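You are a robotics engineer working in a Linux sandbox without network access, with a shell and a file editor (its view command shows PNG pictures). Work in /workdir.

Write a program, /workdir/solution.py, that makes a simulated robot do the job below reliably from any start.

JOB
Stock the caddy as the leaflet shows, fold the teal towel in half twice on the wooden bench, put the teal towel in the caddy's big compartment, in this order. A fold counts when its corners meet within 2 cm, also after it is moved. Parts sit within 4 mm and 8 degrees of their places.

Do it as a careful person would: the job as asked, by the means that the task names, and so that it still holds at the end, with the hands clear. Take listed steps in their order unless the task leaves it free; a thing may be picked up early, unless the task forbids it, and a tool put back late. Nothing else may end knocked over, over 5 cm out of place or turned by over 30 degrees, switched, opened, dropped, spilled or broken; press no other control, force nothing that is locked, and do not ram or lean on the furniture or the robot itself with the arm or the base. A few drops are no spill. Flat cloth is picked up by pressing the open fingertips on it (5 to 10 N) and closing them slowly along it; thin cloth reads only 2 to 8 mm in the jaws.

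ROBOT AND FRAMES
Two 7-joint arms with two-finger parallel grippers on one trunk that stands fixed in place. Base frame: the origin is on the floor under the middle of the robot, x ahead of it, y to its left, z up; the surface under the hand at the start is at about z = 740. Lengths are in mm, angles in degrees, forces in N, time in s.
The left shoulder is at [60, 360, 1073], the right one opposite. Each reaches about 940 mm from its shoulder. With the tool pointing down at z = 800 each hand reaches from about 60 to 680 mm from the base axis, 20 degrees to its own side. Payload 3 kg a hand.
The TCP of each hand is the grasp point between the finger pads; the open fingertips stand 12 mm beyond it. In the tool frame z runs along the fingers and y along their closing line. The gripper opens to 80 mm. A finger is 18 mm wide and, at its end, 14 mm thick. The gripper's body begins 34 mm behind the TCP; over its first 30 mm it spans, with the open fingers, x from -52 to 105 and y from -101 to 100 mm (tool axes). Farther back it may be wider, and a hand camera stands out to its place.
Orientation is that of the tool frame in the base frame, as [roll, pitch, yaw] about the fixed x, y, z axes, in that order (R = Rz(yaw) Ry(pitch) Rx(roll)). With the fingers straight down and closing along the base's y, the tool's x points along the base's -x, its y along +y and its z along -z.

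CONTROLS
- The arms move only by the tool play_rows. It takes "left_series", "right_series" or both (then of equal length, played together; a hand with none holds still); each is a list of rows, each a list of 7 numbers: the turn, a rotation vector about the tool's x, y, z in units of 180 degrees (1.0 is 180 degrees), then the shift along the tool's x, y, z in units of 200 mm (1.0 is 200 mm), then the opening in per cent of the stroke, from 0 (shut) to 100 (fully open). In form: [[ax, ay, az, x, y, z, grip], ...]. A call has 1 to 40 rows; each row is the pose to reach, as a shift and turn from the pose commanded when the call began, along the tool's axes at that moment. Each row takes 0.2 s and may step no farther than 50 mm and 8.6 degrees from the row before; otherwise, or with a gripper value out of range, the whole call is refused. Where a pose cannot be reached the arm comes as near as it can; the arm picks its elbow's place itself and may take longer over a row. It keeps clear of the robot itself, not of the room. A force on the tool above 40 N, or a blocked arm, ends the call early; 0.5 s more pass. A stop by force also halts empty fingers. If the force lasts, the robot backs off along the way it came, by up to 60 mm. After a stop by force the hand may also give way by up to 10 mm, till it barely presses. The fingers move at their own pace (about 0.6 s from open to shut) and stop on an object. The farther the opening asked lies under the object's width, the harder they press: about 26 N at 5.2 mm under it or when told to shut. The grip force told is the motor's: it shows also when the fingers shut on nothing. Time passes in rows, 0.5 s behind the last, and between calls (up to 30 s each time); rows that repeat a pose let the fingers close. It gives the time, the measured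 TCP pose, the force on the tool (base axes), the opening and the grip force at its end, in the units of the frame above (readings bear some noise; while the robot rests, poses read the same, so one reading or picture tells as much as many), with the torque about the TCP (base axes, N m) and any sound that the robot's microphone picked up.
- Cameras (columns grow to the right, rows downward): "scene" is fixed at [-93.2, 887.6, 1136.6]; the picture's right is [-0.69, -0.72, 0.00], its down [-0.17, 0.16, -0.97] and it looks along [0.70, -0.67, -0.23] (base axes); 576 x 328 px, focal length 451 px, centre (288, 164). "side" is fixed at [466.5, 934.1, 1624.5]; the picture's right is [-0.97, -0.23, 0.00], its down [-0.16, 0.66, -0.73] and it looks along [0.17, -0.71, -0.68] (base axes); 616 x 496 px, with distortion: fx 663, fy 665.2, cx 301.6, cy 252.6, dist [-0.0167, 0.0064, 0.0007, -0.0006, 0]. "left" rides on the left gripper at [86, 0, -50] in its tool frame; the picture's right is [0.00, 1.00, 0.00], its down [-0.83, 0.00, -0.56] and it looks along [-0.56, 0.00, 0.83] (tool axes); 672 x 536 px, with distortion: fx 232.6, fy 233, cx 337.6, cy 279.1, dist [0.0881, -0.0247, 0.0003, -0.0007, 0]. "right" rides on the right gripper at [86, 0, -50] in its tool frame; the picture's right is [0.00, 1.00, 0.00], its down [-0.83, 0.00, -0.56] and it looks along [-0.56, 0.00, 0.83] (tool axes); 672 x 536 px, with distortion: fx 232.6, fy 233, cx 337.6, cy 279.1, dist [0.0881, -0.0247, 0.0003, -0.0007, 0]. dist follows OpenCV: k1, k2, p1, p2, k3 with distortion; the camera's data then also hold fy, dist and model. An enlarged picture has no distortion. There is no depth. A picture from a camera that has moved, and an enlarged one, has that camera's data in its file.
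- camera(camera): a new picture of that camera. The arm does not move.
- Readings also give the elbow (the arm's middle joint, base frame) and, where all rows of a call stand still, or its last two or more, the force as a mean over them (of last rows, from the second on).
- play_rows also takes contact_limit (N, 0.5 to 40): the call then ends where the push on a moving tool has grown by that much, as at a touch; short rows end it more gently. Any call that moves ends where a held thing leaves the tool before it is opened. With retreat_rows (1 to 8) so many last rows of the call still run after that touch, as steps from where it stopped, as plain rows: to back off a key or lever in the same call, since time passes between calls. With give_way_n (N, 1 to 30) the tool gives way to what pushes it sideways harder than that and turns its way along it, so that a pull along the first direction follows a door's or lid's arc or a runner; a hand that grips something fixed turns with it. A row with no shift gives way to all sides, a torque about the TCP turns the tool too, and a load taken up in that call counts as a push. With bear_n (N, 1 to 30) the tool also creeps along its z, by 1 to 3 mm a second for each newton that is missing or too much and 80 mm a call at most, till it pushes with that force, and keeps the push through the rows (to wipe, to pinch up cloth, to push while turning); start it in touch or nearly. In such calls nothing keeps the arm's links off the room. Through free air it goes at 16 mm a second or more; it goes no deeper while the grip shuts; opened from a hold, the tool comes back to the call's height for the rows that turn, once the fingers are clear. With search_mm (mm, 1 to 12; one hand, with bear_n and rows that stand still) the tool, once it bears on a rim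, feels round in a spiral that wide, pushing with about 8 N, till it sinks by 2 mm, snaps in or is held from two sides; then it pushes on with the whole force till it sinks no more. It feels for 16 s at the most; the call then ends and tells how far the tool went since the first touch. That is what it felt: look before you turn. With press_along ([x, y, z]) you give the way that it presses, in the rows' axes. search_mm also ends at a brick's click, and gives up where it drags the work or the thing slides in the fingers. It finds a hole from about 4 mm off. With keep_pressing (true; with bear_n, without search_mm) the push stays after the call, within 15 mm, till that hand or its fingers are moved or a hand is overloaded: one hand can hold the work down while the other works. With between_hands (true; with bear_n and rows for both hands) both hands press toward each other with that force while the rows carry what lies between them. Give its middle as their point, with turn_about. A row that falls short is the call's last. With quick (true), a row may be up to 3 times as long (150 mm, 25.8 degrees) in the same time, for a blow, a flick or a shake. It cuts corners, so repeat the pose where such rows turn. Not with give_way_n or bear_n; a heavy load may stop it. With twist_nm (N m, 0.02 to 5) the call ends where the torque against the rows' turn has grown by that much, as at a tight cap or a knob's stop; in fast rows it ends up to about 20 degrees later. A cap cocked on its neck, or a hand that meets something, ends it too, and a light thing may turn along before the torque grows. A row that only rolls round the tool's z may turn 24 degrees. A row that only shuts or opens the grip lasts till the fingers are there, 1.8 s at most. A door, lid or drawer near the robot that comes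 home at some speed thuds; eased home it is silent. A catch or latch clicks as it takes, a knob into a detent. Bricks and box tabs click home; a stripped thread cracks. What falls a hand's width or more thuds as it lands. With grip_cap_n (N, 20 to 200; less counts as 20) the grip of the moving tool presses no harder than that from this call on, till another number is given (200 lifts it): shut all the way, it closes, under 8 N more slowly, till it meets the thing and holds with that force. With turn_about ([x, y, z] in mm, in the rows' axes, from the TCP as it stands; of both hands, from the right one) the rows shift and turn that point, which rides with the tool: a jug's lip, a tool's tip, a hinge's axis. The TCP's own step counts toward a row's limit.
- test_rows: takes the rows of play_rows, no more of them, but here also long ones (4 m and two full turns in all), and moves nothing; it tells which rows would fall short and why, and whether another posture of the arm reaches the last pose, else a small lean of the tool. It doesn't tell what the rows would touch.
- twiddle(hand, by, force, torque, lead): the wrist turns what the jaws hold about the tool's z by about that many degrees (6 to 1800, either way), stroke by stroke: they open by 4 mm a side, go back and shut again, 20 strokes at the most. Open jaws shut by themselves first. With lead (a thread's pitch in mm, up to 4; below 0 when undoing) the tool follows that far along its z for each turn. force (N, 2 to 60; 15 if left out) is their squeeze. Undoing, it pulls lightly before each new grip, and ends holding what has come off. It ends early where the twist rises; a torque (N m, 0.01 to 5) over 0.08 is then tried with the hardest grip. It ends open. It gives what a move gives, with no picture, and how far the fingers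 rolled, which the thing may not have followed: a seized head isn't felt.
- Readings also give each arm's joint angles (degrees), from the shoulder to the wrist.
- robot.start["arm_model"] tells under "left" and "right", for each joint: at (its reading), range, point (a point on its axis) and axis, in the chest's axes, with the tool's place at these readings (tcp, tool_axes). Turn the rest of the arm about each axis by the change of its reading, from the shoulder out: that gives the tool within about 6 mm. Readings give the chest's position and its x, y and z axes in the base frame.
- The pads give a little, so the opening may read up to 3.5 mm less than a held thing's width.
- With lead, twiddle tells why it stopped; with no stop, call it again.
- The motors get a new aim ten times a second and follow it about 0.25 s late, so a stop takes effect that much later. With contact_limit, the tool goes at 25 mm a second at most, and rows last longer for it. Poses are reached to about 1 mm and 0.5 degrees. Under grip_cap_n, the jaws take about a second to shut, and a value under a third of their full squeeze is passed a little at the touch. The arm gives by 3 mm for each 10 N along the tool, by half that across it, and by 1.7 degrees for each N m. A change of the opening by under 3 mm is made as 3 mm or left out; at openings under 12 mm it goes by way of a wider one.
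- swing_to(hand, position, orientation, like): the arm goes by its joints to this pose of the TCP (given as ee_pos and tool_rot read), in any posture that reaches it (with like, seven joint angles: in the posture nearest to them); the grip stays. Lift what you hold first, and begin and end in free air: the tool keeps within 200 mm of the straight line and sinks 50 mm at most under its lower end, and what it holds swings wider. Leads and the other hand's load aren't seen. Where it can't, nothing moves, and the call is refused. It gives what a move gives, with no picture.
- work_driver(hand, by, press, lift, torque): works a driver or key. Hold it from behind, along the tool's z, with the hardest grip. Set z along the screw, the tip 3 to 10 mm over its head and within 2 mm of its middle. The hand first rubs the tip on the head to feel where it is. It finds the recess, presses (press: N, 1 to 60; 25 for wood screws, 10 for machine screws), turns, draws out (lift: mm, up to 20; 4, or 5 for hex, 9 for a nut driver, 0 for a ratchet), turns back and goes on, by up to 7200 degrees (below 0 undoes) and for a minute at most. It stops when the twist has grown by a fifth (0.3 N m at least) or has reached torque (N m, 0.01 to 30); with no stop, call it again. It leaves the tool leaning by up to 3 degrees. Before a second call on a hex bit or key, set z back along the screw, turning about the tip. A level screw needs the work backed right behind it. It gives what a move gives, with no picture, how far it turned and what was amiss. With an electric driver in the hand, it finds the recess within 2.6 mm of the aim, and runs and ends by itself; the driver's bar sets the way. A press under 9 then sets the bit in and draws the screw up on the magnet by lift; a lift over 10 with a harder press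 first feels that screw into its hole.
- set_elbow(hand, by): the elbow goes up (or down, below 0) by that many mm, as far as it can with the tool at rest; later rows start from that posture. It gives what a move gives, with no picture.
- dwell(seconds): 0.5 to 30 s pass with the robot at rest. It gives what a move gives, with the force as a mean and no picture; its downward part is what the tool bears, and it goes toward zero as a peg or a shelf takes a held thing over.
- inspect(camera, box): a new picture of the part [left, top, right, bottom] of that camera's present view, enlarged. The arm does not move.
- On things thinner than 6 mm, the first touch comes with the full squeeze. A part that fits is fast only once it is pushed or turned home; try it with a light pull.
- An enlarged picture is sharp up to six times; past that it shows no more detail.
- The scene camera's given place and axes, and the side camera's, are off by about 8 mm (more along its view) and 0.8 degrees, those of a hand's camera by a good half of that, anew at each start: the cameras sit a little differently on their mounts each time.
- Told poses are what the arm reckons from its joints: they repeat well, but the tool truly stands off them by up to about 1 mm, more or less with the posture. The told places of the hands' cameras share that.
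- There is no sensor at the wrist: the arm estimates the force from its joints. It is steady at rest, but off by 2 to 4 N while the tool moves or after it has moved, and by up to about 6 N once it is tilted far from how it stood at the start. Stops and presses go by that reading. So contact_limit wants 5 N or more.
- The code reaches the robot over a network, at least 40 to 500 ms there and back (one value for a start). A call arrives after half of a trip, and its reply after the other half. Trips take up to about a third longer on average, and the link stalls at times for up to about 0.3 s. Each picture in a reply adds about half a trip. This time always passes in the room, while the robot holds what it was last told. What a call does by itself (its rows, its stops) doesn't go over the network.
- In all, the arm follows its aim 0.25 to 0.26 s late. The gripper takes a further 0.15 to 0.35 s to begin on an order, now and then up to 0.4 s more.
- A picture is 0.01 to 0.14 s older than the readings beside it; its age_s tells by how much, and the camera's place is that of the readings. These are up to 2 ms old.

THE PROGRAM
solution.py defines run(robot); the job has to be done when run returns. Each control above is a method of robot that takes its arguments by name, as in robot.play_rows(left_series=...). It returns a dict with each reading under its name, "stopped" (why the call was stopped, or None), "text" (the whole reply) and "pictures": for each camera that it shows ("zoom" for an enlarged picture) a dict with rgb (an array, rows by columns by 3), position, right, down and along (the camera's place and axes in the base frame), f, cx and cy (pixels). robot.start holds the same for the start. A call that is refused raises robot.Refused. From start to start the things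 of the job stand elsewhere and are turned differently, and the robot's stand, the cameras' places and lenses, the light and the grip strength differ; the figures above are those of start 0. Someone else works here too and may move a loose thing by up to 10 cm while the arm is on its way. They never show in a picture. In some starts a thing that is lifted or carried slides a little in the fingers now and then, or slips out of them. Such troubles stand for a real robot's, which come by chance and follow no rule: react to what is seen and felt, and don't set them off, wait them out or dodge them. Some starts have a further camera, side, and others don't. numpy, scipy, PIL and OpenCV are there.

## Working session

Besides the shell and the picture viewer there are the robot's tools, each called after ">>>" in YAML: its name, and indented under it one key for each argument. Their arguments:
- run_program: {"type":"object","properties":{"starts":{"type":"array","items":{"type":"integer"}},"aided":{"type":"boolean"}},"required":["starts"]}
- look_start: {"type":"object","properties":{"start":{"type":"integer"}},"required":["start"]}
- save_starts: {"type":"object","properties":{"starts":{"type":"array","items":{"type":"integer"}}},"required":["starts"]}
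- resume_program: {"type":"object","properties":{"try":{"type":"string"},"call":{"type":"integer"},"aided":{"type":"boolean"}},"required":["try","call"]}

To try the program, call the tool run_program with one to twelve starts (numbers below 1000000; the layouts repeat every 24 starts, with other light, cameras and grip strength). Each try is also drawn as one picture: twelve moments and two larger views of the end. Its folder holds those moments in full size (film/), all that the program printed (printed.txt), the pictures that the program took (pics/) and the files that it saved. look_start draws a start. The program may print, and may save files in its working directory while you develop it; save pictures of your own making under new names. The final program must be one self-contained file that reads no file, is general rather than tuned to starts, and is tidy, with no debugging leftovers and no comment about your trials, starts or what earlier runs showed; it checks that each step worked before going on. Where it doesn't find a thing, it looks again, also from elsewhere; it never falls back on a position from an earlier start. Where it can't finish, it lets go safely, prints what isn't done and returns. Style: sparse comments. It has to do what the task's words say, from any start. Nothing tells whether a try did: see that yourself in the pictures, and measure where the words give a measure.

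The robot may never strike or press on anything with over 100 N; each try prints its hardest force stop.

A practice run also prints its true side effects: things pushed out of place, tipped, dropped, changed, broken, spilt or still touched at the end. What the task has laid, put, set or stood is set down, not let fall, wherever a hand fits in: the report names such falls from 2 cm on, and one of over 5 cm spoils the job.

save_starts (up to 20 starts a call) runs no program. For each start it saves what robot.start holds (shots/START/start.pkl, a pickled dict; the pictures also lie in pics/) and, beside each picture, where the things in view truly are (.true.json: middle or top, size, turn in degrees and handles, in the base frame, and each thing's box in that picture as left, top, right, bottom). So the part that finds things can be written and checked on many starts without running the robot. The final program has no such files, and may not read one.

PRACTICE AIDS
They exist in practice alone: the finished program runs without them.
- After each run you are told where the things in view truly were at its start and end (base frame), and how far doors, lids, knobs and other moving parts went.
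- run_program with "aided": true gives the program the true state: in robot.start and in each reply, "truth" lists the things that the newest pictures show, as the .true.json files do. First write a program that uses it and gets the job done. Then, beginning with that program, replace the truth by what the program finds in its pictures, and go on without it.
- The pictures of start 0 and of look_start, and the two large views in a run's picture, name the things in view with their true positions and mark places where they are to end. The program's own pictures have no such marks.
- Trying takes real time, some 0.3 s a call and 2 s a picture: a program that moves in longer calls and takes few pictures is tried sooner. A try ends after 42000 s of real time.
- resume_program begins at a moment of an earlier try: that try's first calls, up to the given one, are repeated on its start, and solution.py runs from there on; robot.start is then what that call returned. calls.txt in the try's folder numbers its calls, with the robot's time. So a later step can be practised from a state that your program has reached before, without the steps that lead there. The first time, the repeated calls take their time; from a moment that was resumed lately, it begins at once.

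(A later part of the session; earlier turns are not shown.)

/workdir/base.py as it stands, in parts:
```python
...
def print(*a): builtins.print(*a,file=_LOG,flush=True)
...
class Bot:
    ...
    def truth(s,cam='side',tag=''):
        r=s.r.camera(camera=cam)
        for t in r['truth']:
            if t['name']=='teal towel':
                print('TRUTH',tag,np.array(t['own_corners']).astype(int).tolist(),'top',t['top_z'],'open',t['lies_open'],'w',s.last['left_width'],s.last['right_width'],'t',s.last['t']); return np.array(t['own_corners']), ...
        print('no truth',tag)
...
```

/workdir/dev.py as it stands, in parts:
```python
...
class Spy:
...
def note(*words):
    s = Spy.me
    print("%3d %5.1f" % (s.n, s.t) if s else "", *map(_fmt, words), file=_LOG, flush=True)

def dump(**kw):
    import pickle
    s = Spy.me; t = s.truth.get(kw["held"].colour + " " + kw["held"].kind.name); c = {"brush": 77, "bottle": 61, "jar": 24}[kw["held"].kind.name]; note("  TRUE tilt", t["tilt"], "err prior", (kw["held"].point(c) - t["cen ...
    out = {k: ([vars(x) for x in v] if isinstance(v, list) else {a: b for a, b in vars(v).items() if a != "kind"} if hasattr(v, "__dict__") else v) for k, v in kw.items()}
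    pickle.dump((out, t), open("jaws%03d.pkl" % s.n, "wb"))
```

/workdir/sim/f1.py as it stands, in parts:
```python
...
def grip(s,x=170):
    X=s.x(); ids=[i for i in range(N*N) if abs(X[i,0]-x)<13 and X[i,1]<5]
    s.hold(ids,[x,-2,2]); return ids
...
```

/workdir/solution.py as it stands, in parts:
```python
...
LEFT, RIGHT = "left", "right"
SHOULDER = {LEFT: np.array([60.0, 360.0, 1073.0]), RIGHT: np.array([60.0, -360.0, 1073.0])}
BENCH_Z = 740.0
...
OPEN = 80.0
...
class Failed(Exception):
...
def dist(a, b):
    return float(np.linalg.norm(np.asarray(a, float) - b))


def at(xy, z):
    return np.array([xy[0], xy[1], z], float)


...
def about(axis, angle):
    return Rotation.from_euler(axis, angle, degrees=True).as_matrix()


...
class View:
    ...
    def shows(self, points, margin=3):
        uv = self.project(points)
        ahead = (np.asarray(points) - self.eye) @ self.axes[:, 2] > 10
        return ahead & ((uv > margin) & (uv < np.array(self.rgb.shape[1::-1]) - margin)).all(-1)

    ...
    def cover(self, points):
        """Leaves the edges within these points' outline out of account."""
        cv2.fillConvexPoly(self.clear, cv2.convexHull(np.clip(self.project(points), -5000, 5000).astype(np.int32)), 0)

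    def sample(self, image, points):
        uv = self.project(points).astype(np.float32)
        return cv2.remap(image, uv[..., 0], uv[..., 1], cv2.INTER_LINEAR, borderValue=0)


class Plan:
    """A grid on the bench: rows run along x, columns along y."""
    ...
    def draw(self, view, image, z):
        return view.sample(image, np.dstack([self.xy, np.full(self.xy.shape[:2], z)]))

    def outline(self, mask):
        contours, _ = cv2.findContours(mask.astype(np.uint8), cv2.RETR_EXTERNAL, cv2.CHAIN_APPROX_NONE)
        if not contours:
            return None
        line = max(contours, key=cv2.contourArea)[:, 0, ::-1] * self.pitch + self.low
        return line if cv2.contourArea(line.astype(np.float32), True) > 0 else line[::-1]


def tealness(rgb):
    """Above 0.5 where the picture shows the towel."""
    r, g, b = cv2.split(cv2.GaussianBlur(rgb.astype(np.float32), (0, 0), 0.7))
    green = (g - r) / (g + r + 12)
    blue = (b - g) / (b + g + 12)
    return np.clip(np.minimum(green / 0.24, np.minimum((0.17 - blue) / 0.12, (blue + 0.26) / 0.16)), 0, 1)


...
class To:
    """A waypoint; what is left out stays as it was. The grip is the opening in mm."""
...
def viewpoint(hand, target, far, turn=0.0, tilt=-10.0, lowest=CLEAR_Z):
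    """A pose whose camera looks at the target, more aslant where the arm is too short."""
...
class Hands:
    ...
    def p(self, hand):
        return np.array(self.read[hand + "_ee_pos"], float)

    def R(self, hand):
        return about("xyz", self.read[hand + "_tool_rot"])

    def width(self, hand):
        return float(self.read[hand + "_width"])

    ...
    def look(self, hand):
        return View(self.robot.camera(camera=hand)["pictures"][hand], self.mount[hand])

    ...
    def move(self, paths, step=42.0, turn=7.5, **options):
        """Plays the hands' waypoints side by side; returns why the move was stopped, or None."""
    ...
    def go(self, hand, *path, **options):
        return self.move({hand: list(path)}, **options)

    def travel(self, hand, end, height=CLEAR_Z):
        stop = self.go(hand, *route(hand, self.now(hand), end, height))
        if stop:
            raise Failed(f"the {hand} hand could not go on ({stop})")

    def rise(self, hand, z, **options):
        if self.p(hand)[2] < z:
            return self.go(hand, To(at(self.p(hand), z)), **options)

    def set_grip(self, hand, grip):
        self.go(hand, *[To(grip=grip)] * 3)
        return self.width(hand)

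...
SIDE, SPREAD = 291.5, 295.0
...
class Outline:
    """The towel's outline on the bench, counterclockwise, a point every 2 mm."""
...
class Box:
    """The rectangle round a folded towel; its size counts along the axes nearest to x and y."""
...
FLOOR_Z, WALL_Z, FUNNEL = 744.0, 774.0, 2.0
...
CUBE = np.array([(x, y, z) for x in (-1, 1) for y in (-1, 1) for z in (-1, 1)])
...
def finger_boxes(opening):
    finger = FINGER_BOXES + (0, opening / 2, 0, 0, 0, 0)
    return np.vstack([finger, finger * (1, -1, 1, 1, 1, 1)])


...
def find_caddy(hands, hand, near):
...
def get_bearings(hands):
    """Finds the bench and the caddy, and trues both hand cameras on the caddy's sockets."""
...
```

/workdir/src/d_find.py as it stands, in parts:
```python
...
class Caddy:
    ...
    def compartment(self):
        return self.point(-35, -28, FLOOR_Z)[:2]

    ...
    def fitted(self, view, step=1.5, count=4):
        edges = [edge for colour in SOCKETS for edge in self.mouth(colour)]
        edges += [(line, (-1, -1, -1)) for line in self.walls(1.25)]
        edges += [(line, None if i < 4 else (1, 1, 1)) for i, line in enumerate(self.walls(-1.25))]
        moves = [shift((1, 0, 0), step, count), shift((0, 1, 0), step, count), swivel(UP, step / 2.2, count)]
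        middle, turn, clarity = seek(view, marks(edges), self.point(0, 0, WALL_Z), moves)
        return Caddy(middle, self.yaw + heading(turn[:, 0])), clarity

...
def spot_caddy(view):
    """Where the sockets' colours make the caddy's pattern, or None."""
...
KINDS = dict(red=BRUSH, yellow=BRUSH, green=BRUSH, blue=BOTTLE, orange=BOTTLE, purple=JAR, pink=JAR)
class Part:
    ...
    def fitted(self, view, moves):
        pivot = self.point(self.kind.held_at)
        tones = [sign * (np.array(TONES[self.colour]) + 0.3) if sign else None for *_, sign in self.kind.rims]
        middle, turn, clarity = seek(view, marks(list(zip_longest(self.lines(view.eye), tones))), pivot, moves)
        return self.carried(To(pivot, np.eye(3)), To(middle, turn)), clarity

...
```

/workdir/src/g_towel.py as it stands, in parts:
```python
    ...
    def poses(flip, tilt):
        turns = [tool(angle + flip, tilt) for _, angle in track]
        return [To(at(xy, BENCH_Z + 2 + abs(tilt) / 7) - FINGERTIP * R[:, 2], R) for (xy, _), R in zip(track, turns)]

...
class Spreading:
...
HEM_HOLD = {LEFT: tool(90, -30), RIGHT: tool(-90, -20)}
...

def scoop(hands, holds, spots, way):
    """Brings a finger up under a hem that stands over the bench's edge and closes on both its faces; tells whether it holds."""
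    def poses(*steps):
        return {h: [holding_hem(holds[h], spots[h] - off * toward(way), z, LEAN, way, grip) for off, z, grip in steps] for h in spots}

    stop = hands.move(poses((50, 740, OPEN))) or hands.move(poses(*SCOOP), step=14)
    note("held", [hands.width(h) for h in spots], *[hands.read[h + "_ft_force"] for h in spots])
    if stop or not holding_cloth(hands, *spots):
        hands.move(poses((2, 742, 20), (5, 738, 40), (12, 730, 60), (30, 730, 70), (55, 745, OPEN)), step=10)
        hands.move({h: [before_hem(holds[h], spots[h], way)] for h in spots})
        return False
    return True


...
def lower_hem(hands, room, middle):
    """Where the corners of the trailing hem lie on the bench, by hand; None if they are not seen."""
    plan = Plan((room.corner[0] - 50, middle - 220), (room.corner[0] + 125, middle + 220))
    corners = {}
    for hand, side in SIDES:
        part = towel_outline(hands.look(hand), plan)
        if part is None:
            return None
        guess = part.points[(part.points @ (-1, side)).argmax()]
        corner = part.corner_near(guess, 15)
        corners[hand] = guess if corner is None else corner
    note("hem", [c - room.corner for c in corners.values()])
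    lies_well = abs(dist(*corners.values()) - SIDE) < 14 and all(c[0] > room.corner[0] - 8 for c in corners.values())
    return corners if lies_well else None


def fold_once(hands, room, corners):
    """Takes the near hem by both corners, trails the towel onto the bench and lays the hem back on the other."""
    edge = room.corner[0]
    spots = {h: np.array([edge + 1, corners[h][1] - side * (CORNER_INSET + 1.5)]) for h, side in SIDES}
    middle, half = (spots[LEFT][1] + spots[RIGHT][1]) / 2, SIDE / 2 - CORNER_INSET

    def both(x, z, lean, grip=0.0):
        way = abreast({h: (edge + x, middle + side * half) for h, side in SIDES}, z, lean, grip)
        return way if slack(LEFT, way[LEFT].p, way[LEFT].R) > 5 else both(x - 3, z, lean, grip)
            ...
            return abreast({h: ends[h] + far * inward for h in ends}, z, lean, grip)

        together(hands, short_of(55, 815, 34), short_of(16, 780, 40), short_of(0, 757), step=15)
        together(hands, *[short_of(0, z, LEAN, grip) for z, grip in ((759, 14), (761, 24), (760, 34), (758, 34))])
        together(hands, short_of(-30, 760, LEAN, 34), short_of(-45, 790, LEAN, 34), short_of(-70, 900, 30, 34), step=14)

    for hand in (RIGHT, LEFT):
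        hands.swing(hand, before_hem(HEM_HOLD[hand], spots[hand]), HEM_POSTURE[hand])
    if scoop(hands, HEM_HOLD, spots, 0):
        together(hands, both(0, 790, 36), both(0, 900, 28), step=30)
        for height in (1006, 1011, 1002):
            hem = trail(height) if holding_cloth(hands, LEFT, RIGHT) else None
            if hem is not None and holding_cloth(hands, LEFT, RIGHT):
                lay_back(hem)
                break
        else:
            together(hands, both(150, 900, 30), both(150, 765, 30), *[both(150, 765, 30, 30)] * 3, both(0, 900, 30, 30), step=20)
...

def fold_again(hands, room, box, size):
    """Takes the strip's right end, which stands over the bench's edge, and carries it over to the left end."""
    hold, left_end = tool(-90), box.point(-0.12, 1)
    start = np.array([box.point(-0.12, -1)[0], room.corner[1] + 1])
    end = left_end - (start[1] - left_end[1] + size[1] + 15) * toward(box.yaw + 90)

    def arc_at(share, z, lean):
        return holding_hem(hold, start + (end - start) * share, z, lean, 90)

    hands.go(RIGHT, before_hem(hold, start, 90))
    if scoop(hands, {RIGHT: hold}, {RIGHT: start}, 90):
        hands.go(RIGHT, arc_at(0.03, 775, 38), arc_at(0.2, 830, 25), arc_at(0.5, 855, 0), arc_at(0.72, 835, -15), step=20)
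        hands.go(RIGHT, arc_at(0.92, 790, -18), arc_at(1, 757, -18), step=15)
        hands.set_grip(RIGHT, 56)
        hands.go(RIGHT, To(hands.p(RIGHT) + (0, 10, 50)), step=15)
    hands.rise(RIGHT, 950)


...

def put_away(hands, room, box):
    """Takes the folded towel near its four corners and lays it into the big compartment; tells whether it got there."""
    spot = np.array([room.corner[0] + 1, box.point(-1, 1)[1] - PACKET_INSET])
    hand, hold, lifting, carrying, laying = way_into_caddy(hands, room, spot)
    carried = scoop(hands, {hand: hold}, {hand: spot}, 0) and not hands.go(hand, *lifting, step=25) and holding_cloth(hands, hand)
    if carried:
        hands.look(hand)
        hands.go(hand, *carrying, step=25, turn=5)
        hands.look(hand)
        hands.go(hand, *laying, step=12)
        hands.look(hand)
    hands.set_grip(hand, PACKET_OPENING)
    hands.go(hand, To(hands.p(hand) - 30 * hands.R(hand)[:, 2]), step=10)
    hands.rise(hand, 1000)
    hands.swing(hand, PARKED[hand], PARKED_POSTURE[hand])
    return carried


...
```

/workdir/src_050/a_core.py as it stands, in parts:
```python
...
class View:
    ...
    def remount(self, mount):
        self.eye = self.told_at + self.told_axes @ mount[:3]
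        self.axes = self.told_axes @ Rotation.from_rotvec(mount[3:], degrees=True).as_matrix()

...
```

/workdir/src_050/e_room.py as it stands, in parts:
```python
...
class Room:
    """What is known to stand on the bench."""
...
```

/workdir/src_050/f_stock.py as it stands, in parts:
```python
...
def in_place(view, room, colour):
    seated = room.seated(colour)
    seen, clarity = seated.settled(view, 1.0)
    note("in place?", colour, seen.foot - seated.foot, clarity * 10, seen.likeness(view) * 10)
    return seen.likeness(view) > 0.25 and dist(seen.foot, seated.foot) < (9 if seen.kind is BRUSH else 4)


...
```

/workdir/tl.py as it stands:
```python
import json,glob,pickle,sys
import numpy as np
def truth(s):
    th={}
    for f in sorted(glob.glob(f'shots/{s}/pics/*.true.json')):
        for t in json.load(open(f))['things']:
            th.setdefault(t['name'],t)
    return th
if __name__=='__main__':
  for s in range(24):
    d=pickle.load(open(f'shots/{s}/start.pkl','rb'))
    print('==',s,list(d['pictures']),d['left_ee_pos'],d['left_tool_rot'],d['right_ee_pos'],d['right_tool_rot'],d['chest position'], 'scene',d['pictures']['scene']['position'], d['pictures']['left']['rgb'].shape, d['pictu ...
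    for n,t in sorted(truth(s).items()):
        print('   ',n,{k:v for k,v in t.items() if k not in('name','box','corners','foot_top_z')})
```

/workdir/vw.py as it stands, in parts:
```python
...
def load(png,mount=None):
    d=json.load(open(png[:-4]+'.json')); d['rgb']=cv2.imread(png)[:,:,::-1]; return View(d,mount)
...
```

```bash
cd /workdir && sed -n 1,108p src/d_find.py; sed -n 172,400p src/d_find.py; cat build.sh
```

```text
# ---------------------------------------------------------------- fitting shapes to pictures

# hue from, hue to, saturation from, saturation to
COLOURS = dict(red=(-10, 9, 125, 255), orange=(14, 33, 130, 255), yellow=(41, 66, 105, 255),
               green=(110, 150, 70, 255), blue=(200, 240, 70, 255), purple=(258, 302, 42, 160),
               pink=(-65, 6, 20, 118))
TONES = dict(red=(1, 0, 0), orange=(1, 0.3, 0), yellow=(1, 1, 0), green=(0, 1, 0), blue=(-0.2, 0.3, 1),
             purple=(0.7, 0.3, 1), pink=(1, 0.7, 0.8))


def showing(view, colour):
    hue, saturation, value = cv2.split(cv2.cvtColor(cv2.GaussianBlur(view.rgb, (0, 0), 0.7), cv2.COLOR_RGB2HSV_FULL))
    first, last, pale, deep = COLOURS[colour]
    fits = (hue * (360 / 256) - first) % 360 <= last - first
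    glare = (colour == "pink") & (value > 247) & (saturation < 28)
    return np.maximum(fits & (saturation >= pale) & (saturation <= deep) & (value > 45), 0.5 * glare).astype(np.float32)


def arc(middle, radius, a=(1, 0, 0), b=(0, 1, 0), half=180.0):
    t = np.radians(np.linspace(-half, half, 6 + int(radius * half / 80)))
    return middle + radius * (np.outer(np.cos(t), a) + np.outer(np.sin(t), b))


def stroke(a, b, step):
    return np.linspace(a, b, 2 + int(dist(a, b) / step))


def shift(way, step, count):
    return np.r_[np.multiply(way, step), 0, 0, 0], count


def swivel(axis, step, count):
    return np.r_[0, 0, 0, np.multiply(axis, step)], count


def marks(edges):
    """An edge is a line and the change of colour toward its left, or None where any change will do."""
    points = np.vstack([line for line, _ in edges])
    ahead = np.vstack([np.gradient(line, axis=0) for line, _ in edges])
    tones = np.vstack([np.tile(np.zeros(3) if tone is None else unit(tone), (len(line), 1)) for line, tone in edges])
    return points, ahead, tones, np.ones(len(points))


def seek(view, edges, pivot, moves):
    """Tries so many steps of each move either way and lays the marks of these edges on the picture's.

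    Returns the pivot's new place, the turn about it, and how clearly the edges stand out there."""
    points, ahead, tones, weights = edges
    seen = view.shows(points)
    if seen.sum() < 12:
        return pivot, np.eye(3), 0.0
    points, ahead, tones, weights = points[seen], ahead[seen], tones[seen].astype(np.float32), weights[seen]
    uv = view.project(points)
    along = view.project(points + 0.1 * ahead) - uv
    along = (along / np.maximum(np.linalg.norm(along, axis=1, keepdims=True), 1e-9)).astype(np.float32)
    steps, counts = np.array([m[0] for m in moves]), [m[1] for m in moves]
    pixels_per_step = np.linalg.norm(steps[0, :3]) * view.f[0] / dist(pivot, view.eye)

    def scores(tries, slopes):
        turns = Rotation.from_rotvec(tries[:, 3:], degrees=True).as_matrix()
        q = view.project((points - pivot) @ turns.transpose(0, 2, 1) + (pivot + tries[:, :3])[:, None])
        du, dv = (cv2.remap(s, q.astype(np.float32), None, cv2.INTER_LINEAR) for s in slopes)
        change = du * along[:, 1:] - dv * along[:, :1]
        size = np.where(tones.any(1), (change * tones).sum(2), np.linalg.norm(change, axis=2))
        return np.sqrt(np.maximum(size, 0)) @ weights

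    best = np.zeros(6)
    for scale in (1, 0.45, 0.2, 0.08):
        slopes = view.slopes(max(0.6, 0.4 * scale * pixels_per_step))
        grid = np.stack(np.meshgrid(*[np.arange(-n, n + 1) for n in counts]), -1).reshape(-1, len(moves))
        tries = best + scale * grid @ steps
        best, counts = tries[scores(tries, slopes).argmax()], [2] * len(moves)
    astray = [np.r_[view.axes[:, :2] @ toward(angle) * 7, 0, 0, 0] for angle in range(0, 360, 30)]
    fit, *others = scores(best + np.array([np.zeros(6), *astray]), slopes)
    return pivot + best[:3], Rotation.from_rotvec(best[3:], degrees=True).as_matrix(), float(fit / max(np.median(others), 1e-6))


# ---------------------------------------------------------------- the bench

def bench_corner(view, rough=None):
    """The near right corner of the bench top, or None."""
    if rough is None:
        red, _, blue = cv2.split(cv2.GaussianBlur(view.rgb.astype(np.float32), (0, 0), 1.5))
        wood = ((red > 80) & (red - blue > 0.08 * (red + blue))).astype(np.float32)
        plan = Plan((300, -900), (900, -100), 3.0)
        line = plan.outline(plan.draw(view, wood, BENCH_Z) > 0.5)
        if line is None or cv2.contourArea(line.astype(np.float32)) < 30000:
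            return None
        rough = np.percentile(line, 5, axis=0)
    corner = at(rough, BENCH_Z)
    edges = [(stroke(corner + (0, 5, 0), corner + (0, 330, 0), 5)[::-1], (1, 0.7, 0.3)),
             (stroke(corner + (5, 0, 0), corner + (330, 0, 0), 5), (1, 0.7, 0.3))]
    corner, _, clarity = seek(view, marks(edges), corner, [shift((1, 0, 0), 2, 8), shift((0, 1, 0), 2, 8)])
    return corner[:2] if clarity > 1.5 else None


# ---------------------------------------------------------------- the caddy

# along the caddy, across it, height of the top, inner and outer radius
SOCKETS = dict(red=(-45, 107, 785, 7.1, 11.5), yellow=(0, 107, 785, 7.1, 11.5), green=(45, 107, 785, 7.1, 11.5),
               blue=(-108, 107, 785, 19, 23), orange=(108, 107, 785, 19, 23),
               purple=(108, 20, 762, 22, 26), pink=(108, -76, 762, 22, 26))
WALLS = [((-143.7, -133.6), (143.7, -133.6)), ((143.7, -133.6), (143.7, 133.6)), ((143.7, 133.6), (-143.7, 133.6)),
         ((-143.7, 133.6), (-143.7, -133.6)), ((-143.7, 77.8), (143.7, 77.8)), ((73.6, -133.6), (73.6, 77.8))]
FLOOR_Z, WALL_Z, FUNNEL = 744.0, 774.0, 2.0



def find_mount(views, caddy):
    """The camera's mounting error that makes all views agree on the sockets, and their usual miss in pixels."""
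    usual = np.array([5, 5, 5, 0.5, 0.5, 0.5])

    def misses(x):
        for view in views:
            view.remount(x[:6] * usual)
        guess = Caddy(x[6:8], x[8])
        return np.concatenate([view.project(guess.socket(colour)) - uv for view, colour, uv in found] + [0.2 * x[:6]])

    x = np.r_[np.zeros(6), caddy.xy, caddy.yaw]
    for step in (2.5, 1.0):
        found = [mark for view in views for mark in socket_marks(view, Caddy(x[6:8], x[8]), step)]
        if len(found) < 4 * len(views):
            return np.zeros(6), caddy, np.inf
        for scale in (3.0, 0.4):
            x = least_squares(misses, x, loss="cauchy", f_scale=scale).x
        miss = float(np.percentile(np.abs(misses(x)), 85))
    note("marks", len(found))
    return x[:6] * usual, Caddy(x[6:8], x[8]), miss


# ---------------------------------------------------------------- brushes, bottles and jars

@dataclass
class Kind:
    """A round part; heights count along its axis from the end that goes into the socket."""
    name: str
    profile: list   # height, radius
    sides: list     # radius, from, to
    rims: list      # radius, height, facing up (1) or down (-1), brighter above (1) or below (-1)
    painted: list   # radius, from, to
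    held_at: float
    width: float
    opening: float


BRUSH = Kind("brush", [(0, 4.7), (2, 6.25), (102, 6.25), (103, 7.5), (108, 8.3)],
             [(6.25, 4, 101), (8.3, 107, 121), (10.5, 135, 148), (5, 154, 154)],
             [(4.7, 0, -1, 0), (6.25, 102, 0, -1), (8.5, 121, 0, 1)], [(6.25, 4, 98)], 79, 12.5, 24)
BOTTLE = Kind("bottle", [(0, 16), (2, 17.8), (83, 17.8), (94, 11), (106, 11), (107, 7.5), (122, 7.5)],
              [(17.8, 2, 83), (11, 95, 106), (7.5, 107, 122)],
              [(17.8, 0, -1, 0), (17.8, 80, 0, 0), (11, 93, 0, 0), (11, 106, 1, 0), (7.5, 122, 1, 0)],
              [(17.8, 34, 44), (16, 85, 88)], 102, 22, 38)
JAR = Kind("jar", [(0, 19.5), (2, 20.7), (36, 20.7), (37, 22), (48, 22)],
           [(20.7, 2, 35), (22, 37, 48)], [(20.7, 0, -1, 0), (22, 36, 0, 0), (22, 48, 1, 0)],
           [(22, 38, 46)], 43, 44, 56)
KINDS = dict(red=BRUSH, yellow=BRUSH, green=BRUSH, blue=BOTTLE, orange=BOTTLE, purple=JAR, pink=JAR)


class Part:
    def __init__(self, colour, foot, axis=UP):
        self.colour, self.kind = colour, KINDS[colour]
        self.foot, self.axis = np.array(foot, float), unit(axis)
        self.upright = self.axis[2] > 0.7

    def point(self, height):
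        return self.foot + height * self.axis

    def lines(self, eye):
        off = eye - self.foot
        level = off @ self.axis
        a = unit(off - level * self.axis)
        b = np.cross(self.axis, a)
        half = lambda radius: np.arccos(min(radius / max(off @ a, 1e-6), 1))
        lines = [arc(self.point(h), r, a, b, 180 if facing * (level - h) > 0 else np.degrees(half(r)) + 1)
                 for r, h, facing, _ in self.kind.rims]
        for r, low, high in self.kind.sides:
            if high > low and off @ a > 1.3 * r:
                for side in (1, -1):
                    out = r * (a * np.cos(half(r)) + side * b * np.sin(half(r)))
                    lines.append(stroke(self.point(low) + out, self.point(high) + out, 3))
        return lines

    def fitted(self, view, moves):
        pivot = self.point(self.kind.held_at)
        tones = [sign * (np.array(TONES[self.colour]) + 0.3) if sign else None for *_, sign in self.kind.rims]
        middle, turn, clarity = seek(view, marks(list(zip_longest(self.lines(view.eye), tones))), pivot, moves)
        return self.carried(To(pivot, np.eye(3)), To(middle, turn)), clarity

    def settled(self, view, step=1.5, count=5):
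        """Fitted as something that rests on a level surface."""
        moves = [shift((1, 0, 0), step, count), shift((0, 1, 0), step, count)]
        return self.fitted(view, moves + [swivel(UP, step, 4)] * (not self.upright))

    def carried(self, start, end):
        turn = end.R @ start.R.T
        return Part(self.colour, end.p + turn @ (self.foot - start.p), turn @ self.axis)

    def ferrule_ahead(self, view):
        """This brush, or the same handle the other way round, whichever ends in the black ferrule."""
        ways = self, Part(self.colour, self.point(102), -self.axis)
        return min(ways, key=lambda way: view.sample(view.rgb, stroke(way.point(107), way.point(116), 2)[None]).mean())

    def paint(self, view, mask, feet):
        """For each of these places of the foot, how well the part's colour fills its shape and stops beside it."""
        sight = unit(feet.mean(0) - view.eye)
        b = unit(np.cross(self.axis, sight))
        a = np.cross(self.axis, b)
        spots = [(h, r) for r, low, high in self.kind.painted for h in np.linspace(low, high, 2 + int(high - low) // 9)]
        inner = [h * self.axis + r * (k * b + np.sqrt(1 - k * k) * a) for h, r in spots for k in (-0.7, 0, 0.7)]
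        outer = [h * self.axis + (r + 5) * k * b for h, r in spots for k in (-1, 1)]
        if self.kind is JAR and sight @ self.axis < -0.3:
            inner, outer = np.vstack([inner, arc(48 * self.axis, 16, a, b)[::6]]), arc(48 * self.axis, 28, -a, b, 100)
        inner, outer = (view.sample(mask, feet[:, None] + np.array(points)) for points in (inner, outer))
        return inner.mean(1) - (outer > 0.6).mean(1)

    def likeness(self, view, mask=None):
        return float(self.paint(view, showing(view, self.colour) if mask is None else mask, self.foot[None])[0])

    def cloud(self):
        a = unit(np.cross(self.axis, (0.6, 0.8, 0.01)))
        b = np.cross(self.axis, a)
        widest = lambda height: max(r for r, _, high in self.kind.sides if high >= height)
        return np.vstack([arc(self.point(h), widest(h) if self.upright else r, a, b)[::3]
                          for r, low, high in self.kind.sides for h in np.arange(high, max(low, 25) - 1, -14)])


class Held:
    """A part in the jaws, with the edges that it showed when they closed; all in the tool's axes."""

    def __init__(self, part, view, pose, width):
        self.camera, self.width = view.seen_from(pose), width
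        view, part = self.bare(view, pose), part.carried(pose, TOOL)
        centred = Part(part.colour, part.foot * (1, 0, 1), part.axis * (1, 0, 1))
        self.part = centred.fitted(view, [shift((0, 1, 0), 0.5, 2)])[0]
        self.edges = self.imprint(view)

    def bare(self, view, pose):
        view = view.seen_from(pose)
        for box in finger_boxes(self.width):
            view.cover(box[:3] + CUBE * (box[3:] + 1))
        return view

    def imprint(self, view):
        part = self.part
        heights, radii = np.array(part.kind.profile).T
        du, dv = view.slopes(1.2)
        strongest = (du * du + dv * dv).argmax(2)[..., None]
        slope = np.concatenate([np.take_along_axis(s, strongest, 2) for s in (du, dv)], 2)
        v, u = np.nonzero(cv2.Canny(*cv2.split((slope * 64).astype(np.int16)), 130, 260, L2gradient=True))
        rays = view.rays(np.column_stack([u, v]))
        ahead = np.abs(rays[:, 1]) < 0.45
        u, v = u[ahead], v[ahead]
        along = view.eye + rays[ahead, None] * np.arange(40, 190, 0.5)[:, None]
        h = (along - part.foot) @ part.axis
        gap = np.linalg.norm(along - part.foot - h[..., None] * part.axis, axis=2) - np.interp(h, heights, radii)
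        gap = np.maximum(gap, np.maximum(-h, h - heights[-1]))
        keep = np.flatnonzero(gap.min(1) < 1.8)
        keep = keep[::len(keep) // 700 + 1]
        u, v, gap = u[keep], v[keep], gap[keep]
        normal = slope[v, u] / np.linalg.norm(slope[v, u], axis=1, keepdims=True)
        tones = du[v, u] * normal[:, :1] + dv[v, u] * normal[:, 1:]
        tones *= ((gap.min(1) < -1.8) / np.linalg.norm(tones, axis=1))[:, None]
        lengthwise = np.abs(normal[:, 0]) > 0.7
        weights = np.where(lengthwise, lengthwise.mean(), 1 - lengthwise.mean()) ** -0.6
        return along[keep, np.maximum(gap, 0).argmin(1)], normal[:, ::-1] * (-1, 1) @ view.axes[:, :2].T, tones, weights

    def follow(self, view, sunk=-99.0):
        """The part as it sits now, in the base frame: it may have slid or swung between the pads."""
        R = view.axes @ self.camera.axes.T
        pose = To(view.eye - R @ self.camera.eye, R)
        view = self.bare(view, pose)
        edges = [column[(self.edges[0] - self.part.foot) @ self.part.axis > sunk + 5] for column in self.edges]
        pivot = edges[0].mean(0)
        sight = unit((pivot - view.eye) * (1, 0, 1))
        moves = [shift(np.cross(sight, (0, 1, 0)), 1.2, 15), shift(sight, 2.5, 7), swivel((0, 1, 0), 2.5, 8), shift((0, 1, 0), 0.5, 0)]
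        middle, turn, clarity = seek(view, edges, pivot, moves)
        part = self.part.carried(To(pivot, np.eye(3)), To(middle, turn))
        note("follow", part.foot - self.part.foot, "swing", np.degrees(np.cross(self.part.axis, part.axis)[1]), "clar", clarity * 10)
        dump(held=self.part.carried(TOOL, pose), fine=part.carried(TOOL, pose), view=view, now=pose, edges=self.edges)
        if dist(part.foot, self.part.foot) < 2 and part.axis @ self.part.axis > 0.999:
            part = self.part
        elif sunk < 0:
            points, ahead, tones, weights = self.edges
            self.part, self.edges = part, ((points - pivot) @ turn.T + middle, ahead @ turn.T, tones, weights)
        return part.carried(TOOL, pose)


def spot_part(view, colour, caddy, plan):
    """The likeliest place of a loose part in this view, standing or lying, or None."""
    mask = showing(view, colour)
    socket = np.vstack([arc(at(caddy.socket(colour), z), SOCKETS[colour][4] + 7) for z in (FLOOR_Z, SOCKETS[colour][2])])
    if view.shows(socket, -150).all():
        cv2.fillConvexPoly(mask, cv2.convexHull(view.project(socket).astype(np.int32)), 0)
    kind = KINDS[colour]
    radius, low, high = kind.painted[-1]
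    poses = [(UP, FLOOR_Z - (kind is BOTTLE))] * (kind is not BRUSH)
    poses += [(at(toward(a), 0), BENCH_Z + max(kind.sides[0][0] + 2, 18)) for a in range(0, 360, 10)]
    near = cv2.dilate(mask, np.ones((5, 5), np.uint8))
    standing, lying = [], []
    for axis, z in poses:
        middle = axis * (low + high) / 2
        spots = plan.xy[plan.draw(view, near, z + middle[2]) > 0.7]
        spots = spots[::len(spots) // 1500 + 1]
        feet = np.column_stack([spots - middle[:2], np.full(len(spots), z)])
        if len(feet):
            scores = Part(colour, feet[0], axis).paint(view, mask, feet)
            for _ in range(3 if axis[2] else 1):
                best = scores.argmax()
                (standing if axis[2] else lying).append((scores[best], Part(colour, feet[best], axis)))
                scores[np.linalg.norm(feet - feet[best], axis=1) < 12] = -1
    lying = sorted(lying, key=lambda f: -f[0])[:3]
    if kind is BRUSH:
        lying = [(score, part.ferrule_ahead(view)) for score, part in lying]
    fits = [part.settled(view, 2.0) for score, part in standing + lying if score > 0.4]
    fits = [(clarity + part.likeness(view, mask) + 0.4 * part.upright, part) for part, clarity in fits]
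    score, part = max(fits, key=lambda f: f[0], default=(0, None))
    note("spotted", colour, score * 10)
    return part if score > 2.25 else None
#!/bin/bash
# build.sh [probe.py] : src + dev + probe -> solution.py ; build.sh final : src only
if [ "$1" = final ]; then cat src/*.py > solution.py; else cat src/*.py dev.py $1 > solution.py; fi
python3 -m py_compile solution.py
```

```bash
cd /workdir && cat vw.py; cat > t_sc.py <<'E'
exec(open('/workdir/off.py').read())
for run in ['046_start%d'%s for s in (17,19,2,4,7,8,10)]+['045_start%d'%s for s in (1,3,6,12,9)]:
    f=sorted(glob.glob(f'runs/{run}/pics/*_left.png')+glob.glob(f'runs/{run}/pics/*_right.png'))[-1]
    hand='left' if 'left' in f else 'right'
    v=load(f); m=[l for l in open(f'runs/{run}/log.txt') if ' mount ' in l]
    v.remount(np.array(eval(m[-1 if hand=='left' else 0].split()[3])))
    c=spot_caddy(v)
    if c is None: print(run,'none'); continue
    c,cl=c.fitted(v); room=Room(np.array([520,-520]),c)
    print(run,f[-13:],c.xy,round(c.yaw,1),round(cl,2),[int(in_place(v,room,k)) for k in KINDS], round(Caddy(c.xy+(25,15),c.yaw).fitted(v)[1],2))
E
python3 t_sc.py; grep -h "caddy \[" runs/046_start{2,19}/log.txt | awk '{print $1,$2,$4,$5,$8}' | head -24 | tr '\n' ';'
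```

```text
import glob,json,re,sys
exec("".join(open(f).read() for f in sorted(glob.glob('/workdir/src/*.py'))))
def load(png,mount=None):
    d=json.load(open(png[:-4]+'.json')); d['rgb']=cv2.imread(png)[:,:,::-1]; return View(d,mount)
def grid(ims,cols,out='pics/a.jpg'):
    ims=list(ims)
    while len(ims)%cols: ims.append(np.zeros_like(ims[0]))
    cv2.imwrite(out,np.vstack([np.hstack(ims[i:i+cols]) for i in range(0,len(ims),cols)]),[cv2.IMWRITE_JPEG_QUALITY,90])
def topdown(v,c,r,pitch=1.0,z=742):
    pl=Plan(np.array(c[:2])-r,np.array(c[:2])+r,pitch); im=pl.draw(v,v.rgb,z)[:,:,::-1].copy()
    return im,(lambda p:tuple(int(round(x)) for x in ((np.array(p[:2])-pl.low)/pitch)[::-1]))
046_start17 /203_left.png [724.42 -43.8 ] 238.8 2.25 [1, 0, 0, 1, 1, 1, 1] 1.07
046_start19 /202_left.png [695.83  69.42] 192.7 2.15 [1, 1, 0, 1, 1, 1, 1] 1.16
046_start2 /198_left.png [745.   119.12] 267.4 2.41 [1, 1, 0, 1, 1, 1, 1] 1.19
046_start4 /193_left.png [723.29  17.92] 84.4 2.16 [0, 0, 1, 0, 1, 1, 1] 1.1
046_start7 /266_left.png [732.75  39.12] 26.6 2.24 [1, 1, 0, 1, 0, 1, 1] 1.41
046_start8 /186_left.png [712.12  67.88] 283.9 2.48 [1, 1, 1, 1, 0, 1, 1] 1.25
046_start10 /232_left.png [700.8   27.57] 346.1 2.07 [1, 1, 1, 0, 1, 1, 1] 1.2
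045_start1 /242_left.png [756.12  47.33] 237.0 2.17 [0, 1, 1, 0, 1, 1, 1] 1.19
045_start3 /230_left.png [741.2   43.92] 104.8 1.88 [0, 0, 1, 0, 1, 1, 1] 1.19
045_start6 /190_left.png [696.58 143.2 ] 270.5 2.4 [1, 1, 0, 1, 1, 1, 1] 1.3
045_start12 /201_left.png [691.25 108.3 ] 181.9 2.1 [1, 0, 0, 1, 1, 1, 1] 1.18
045_start9 /250_left.png [774.5 103.3] 250.7 2.46 [1, 0, 1, 1, 1, 1, 1] 1.22
44 97.5 [-1.8,-3.5] -0.1 53.5;63 130.1 [-1.5,-1.5] 0.1 74.5;82 162.6 [-0.1,-2.3] -0.1 71.4;101 196.3 [-0.5,-1.5] -0.2 30.3;120 229.1 [1.2,-2.1] -0.1 46.3;139 262.4 [-1.5,-0.7] -0.1 50.9;158 296.1 [-0.8,0.2] -0.1 44.6;45 103.0 [-2.6,-0.7] 0.1 63.8;64 138.3 [-2,0.2] 0.2 67.0;83 174.3 [-3,0.3] 0.7 62.1;102 209.8 [-1.2,-1.2] 0.0 61.7;123 243.9 [-0.5,0.8] 0.1 48.4;142 278.1 [0.6,-0.5] 0.0 52.4;161 312.5 [0.9,-0.7] 0.1 45.7;
```

```bash
cd /workdir && cat > src/h_run.py <<'E'


# ---------------------------------------------------------------- the job

def stand_down(hands, room):
    """Sets down whatever a hand still holds, and lifts both hands clear."""
    for hand in SHOULDER:
        if room is not None and hands.grip[hand] == 0 and hands.width(hand) > 0.8:
            over_bench = np.maximum(hands.p(hand)[:2], room.corner + 60)
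            hands.go(hand, To(at(over_bench, hands.p(hand)[2])), step=20)
            hands.go(hand, To(at(over_bench, BENCH_Z + 20)), step=5, contact_limit=7)
            hands.set_grip(hand, min(hands.width(hand) + 16, OPEN))
        hands.rise(hand, 1000, step=25)


def run(robot):
    hands, room = Hands(robot), None
    steps = [("the caddy is not stocked", stock_caddy), ("the towel is not folded and put away", fold_and_stow),
             ("the towel does not lie well in the big compartment", check_towel)]
    try:
        room = get_bearings(hands)
        while steps:
            steps[0][1](hands, room)
            steps.pop(0)
        print("Done: the caddy is stocked, and the towel lies folded in its big compartment.")
    except (Failed, robot.Refused) as reason:
        print(f"Not done: {'; '.join(text for text, _ in steps[:2])} ({reason}).")
    try:
        stand_down(hands, room)
    except robot.Refused as reason:
        print(f"The hands could not be lifted clear ({reason}).")
E
python3 - <<'E'
s=open('src/g_towel.py').read()
s=s.replace('''def scoop(hands, holds, spots, way):
    """Brings a finger up under a hem that stands over the bench's edge and closes on both its faces; tells whether it holds."""
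''','''def lies_as_before(hands, hand, room, towel):
    view, now = hands.look(hand), hands.now(hand)
    for box in finger_boxes(OPEN):
        view.cover(now.p + (box[:3] + CUBE * (box[3:] + 3)) @ now.R.T)
    grid = Plan(towel.points.min(0) - 40, towel.points.max(0) + 40, 8).xy.reshape(-1, 2)
    depth, spots = np.array([towel.depth(p) for p in grid]), np.insert(grid, 2, BENCH_Z + 6, axis=1)
    telling = (grid > room.corner + 10).all(1) & (abs(abs(depth) - 24) < 12) & view.shows(spots) & (view.sample(view.clear, spots[None])[0] > 0)
    agrees = (view.sample(tealness(view.rgb), spots[None])[0] > 0.3) == (depth > 0)
    note("as before", hand, telling.sum(), agrees[telling].mean() * 100)
    return agrees[telling].sum() >= 0.7 * telling.sum()


def scoop(hands, room, towel, holds, spots, way):
    """Brings a finger up under a hem that stands over the bench's edge and closes on both its faces; tells whether it holds."""
''')
s=s.replace('''    stop = hands.move(poses((50, 740, OPEN)))''','''    if not all(lies_as_before(hands, hand, room, towel) for hand in spots):
        return False
    stop = hands.move(poses((50, 740, OPEN)))''')
s=s.replace("scoop(hands, HEM_HOLD","scoop(hands, room, towel, HEM_HOLD").replace("scoop(hands, {","scoop(hands, room, towel, {")
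s=s.replace("fold_once(hands, room, corners)","fold_once(hands, room, towel, corners)").replace("fold_again(hands, room, box, size)","fold_again(hands, room, towel, box, size)").replace("put_away(hands, room, box)","put_away(hands, room, towel, box)")
s=s.replace('''    hand, hold, lifting, carrying, laying = way_into''','''    room.caddy = find_caddy(hands, RIGHT, room.caddy.xy)
    hand, hold, lifting, carrying, laying = way_into''')
s=s.replace('''        hands.look(hand)
        hands.go(hand, *carrying, step=25, turn=5)
        hands.look(hand)
        hands.go(hand, *laying, step=12)
        hands.look(hand)
''','''        hands.look(hand)
        hands.go(hand, *carrying, step=25, turn=5)
        seen, clarity = room.caddy.fitted(hands.look(hand))
        note("over caddy", seen.xy - room.caddy.xy, clarity * 10, hands.width(hand))
        hands.go(hand, *laying, step=12)
        hands.look(hand)
''')
s+='''

def check_towel(hands, room):
    middle = room.caddy.compartment()
    hands.travel(LEFT, viewpoint(LEFT, at(middle, FLOOR_Z), 300, 0, -25, 1000), 1000)
    view = hands.look(LEFT)
    plan = Plan(middle - 260, middle + 260, 2.0)
    line = plan.outline(plan.draw(view, tealness(view.rgb), FLOOR_Z + 10) > 0.4)
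    if line is None:
        raise Failed("it is not to be seen there")
    inside = (line - middle) @ about("z", room.caddy.yaw)[:2, :2]
    note("in compartment", inside.min(0), inside.max(0), Box(Outline(line)).size, Outline(line).area / SPREAD ** 2 * 100)
    if np.abs(inside).max() > 118:
        raise Failed("it reaches over the wall")
'''
open('src/g_towel.py','w').write(s)
E
cat > q19.py <<'E'
_run = run
def run(robot):
    global DEV_TOWEL
    DEV_TOWEL = False
    robot = Spy(robot)
    _fs = fold_and_stow
    def fs(h, room):
        global DEV_TOWEL
        DEV_TOWEL = True; Spy.origin = np.r_[room.corner, 0]; note("STOCKING DONE"); _fs(h, room)
    globals()["fold_and_stow"] = fs
    _run(robot)
    if "teal towel" in robot.truth:
        cs = np.array(robot.truth["teal towel"]["own_corners"])
        note("GAPS", sorted(round(dist(cs[i], cs[j])) for i in range(4) for j in range(i)))
E
sed -i 's/^def dump(\*\*kw):/def dump(**kw):\n    if not Spy.me.truth: return/' dev.py; ./build.sh q19.py; python3 -m pyflakes solution.py 2>/dev/null | head
```

```text
(no output)
```

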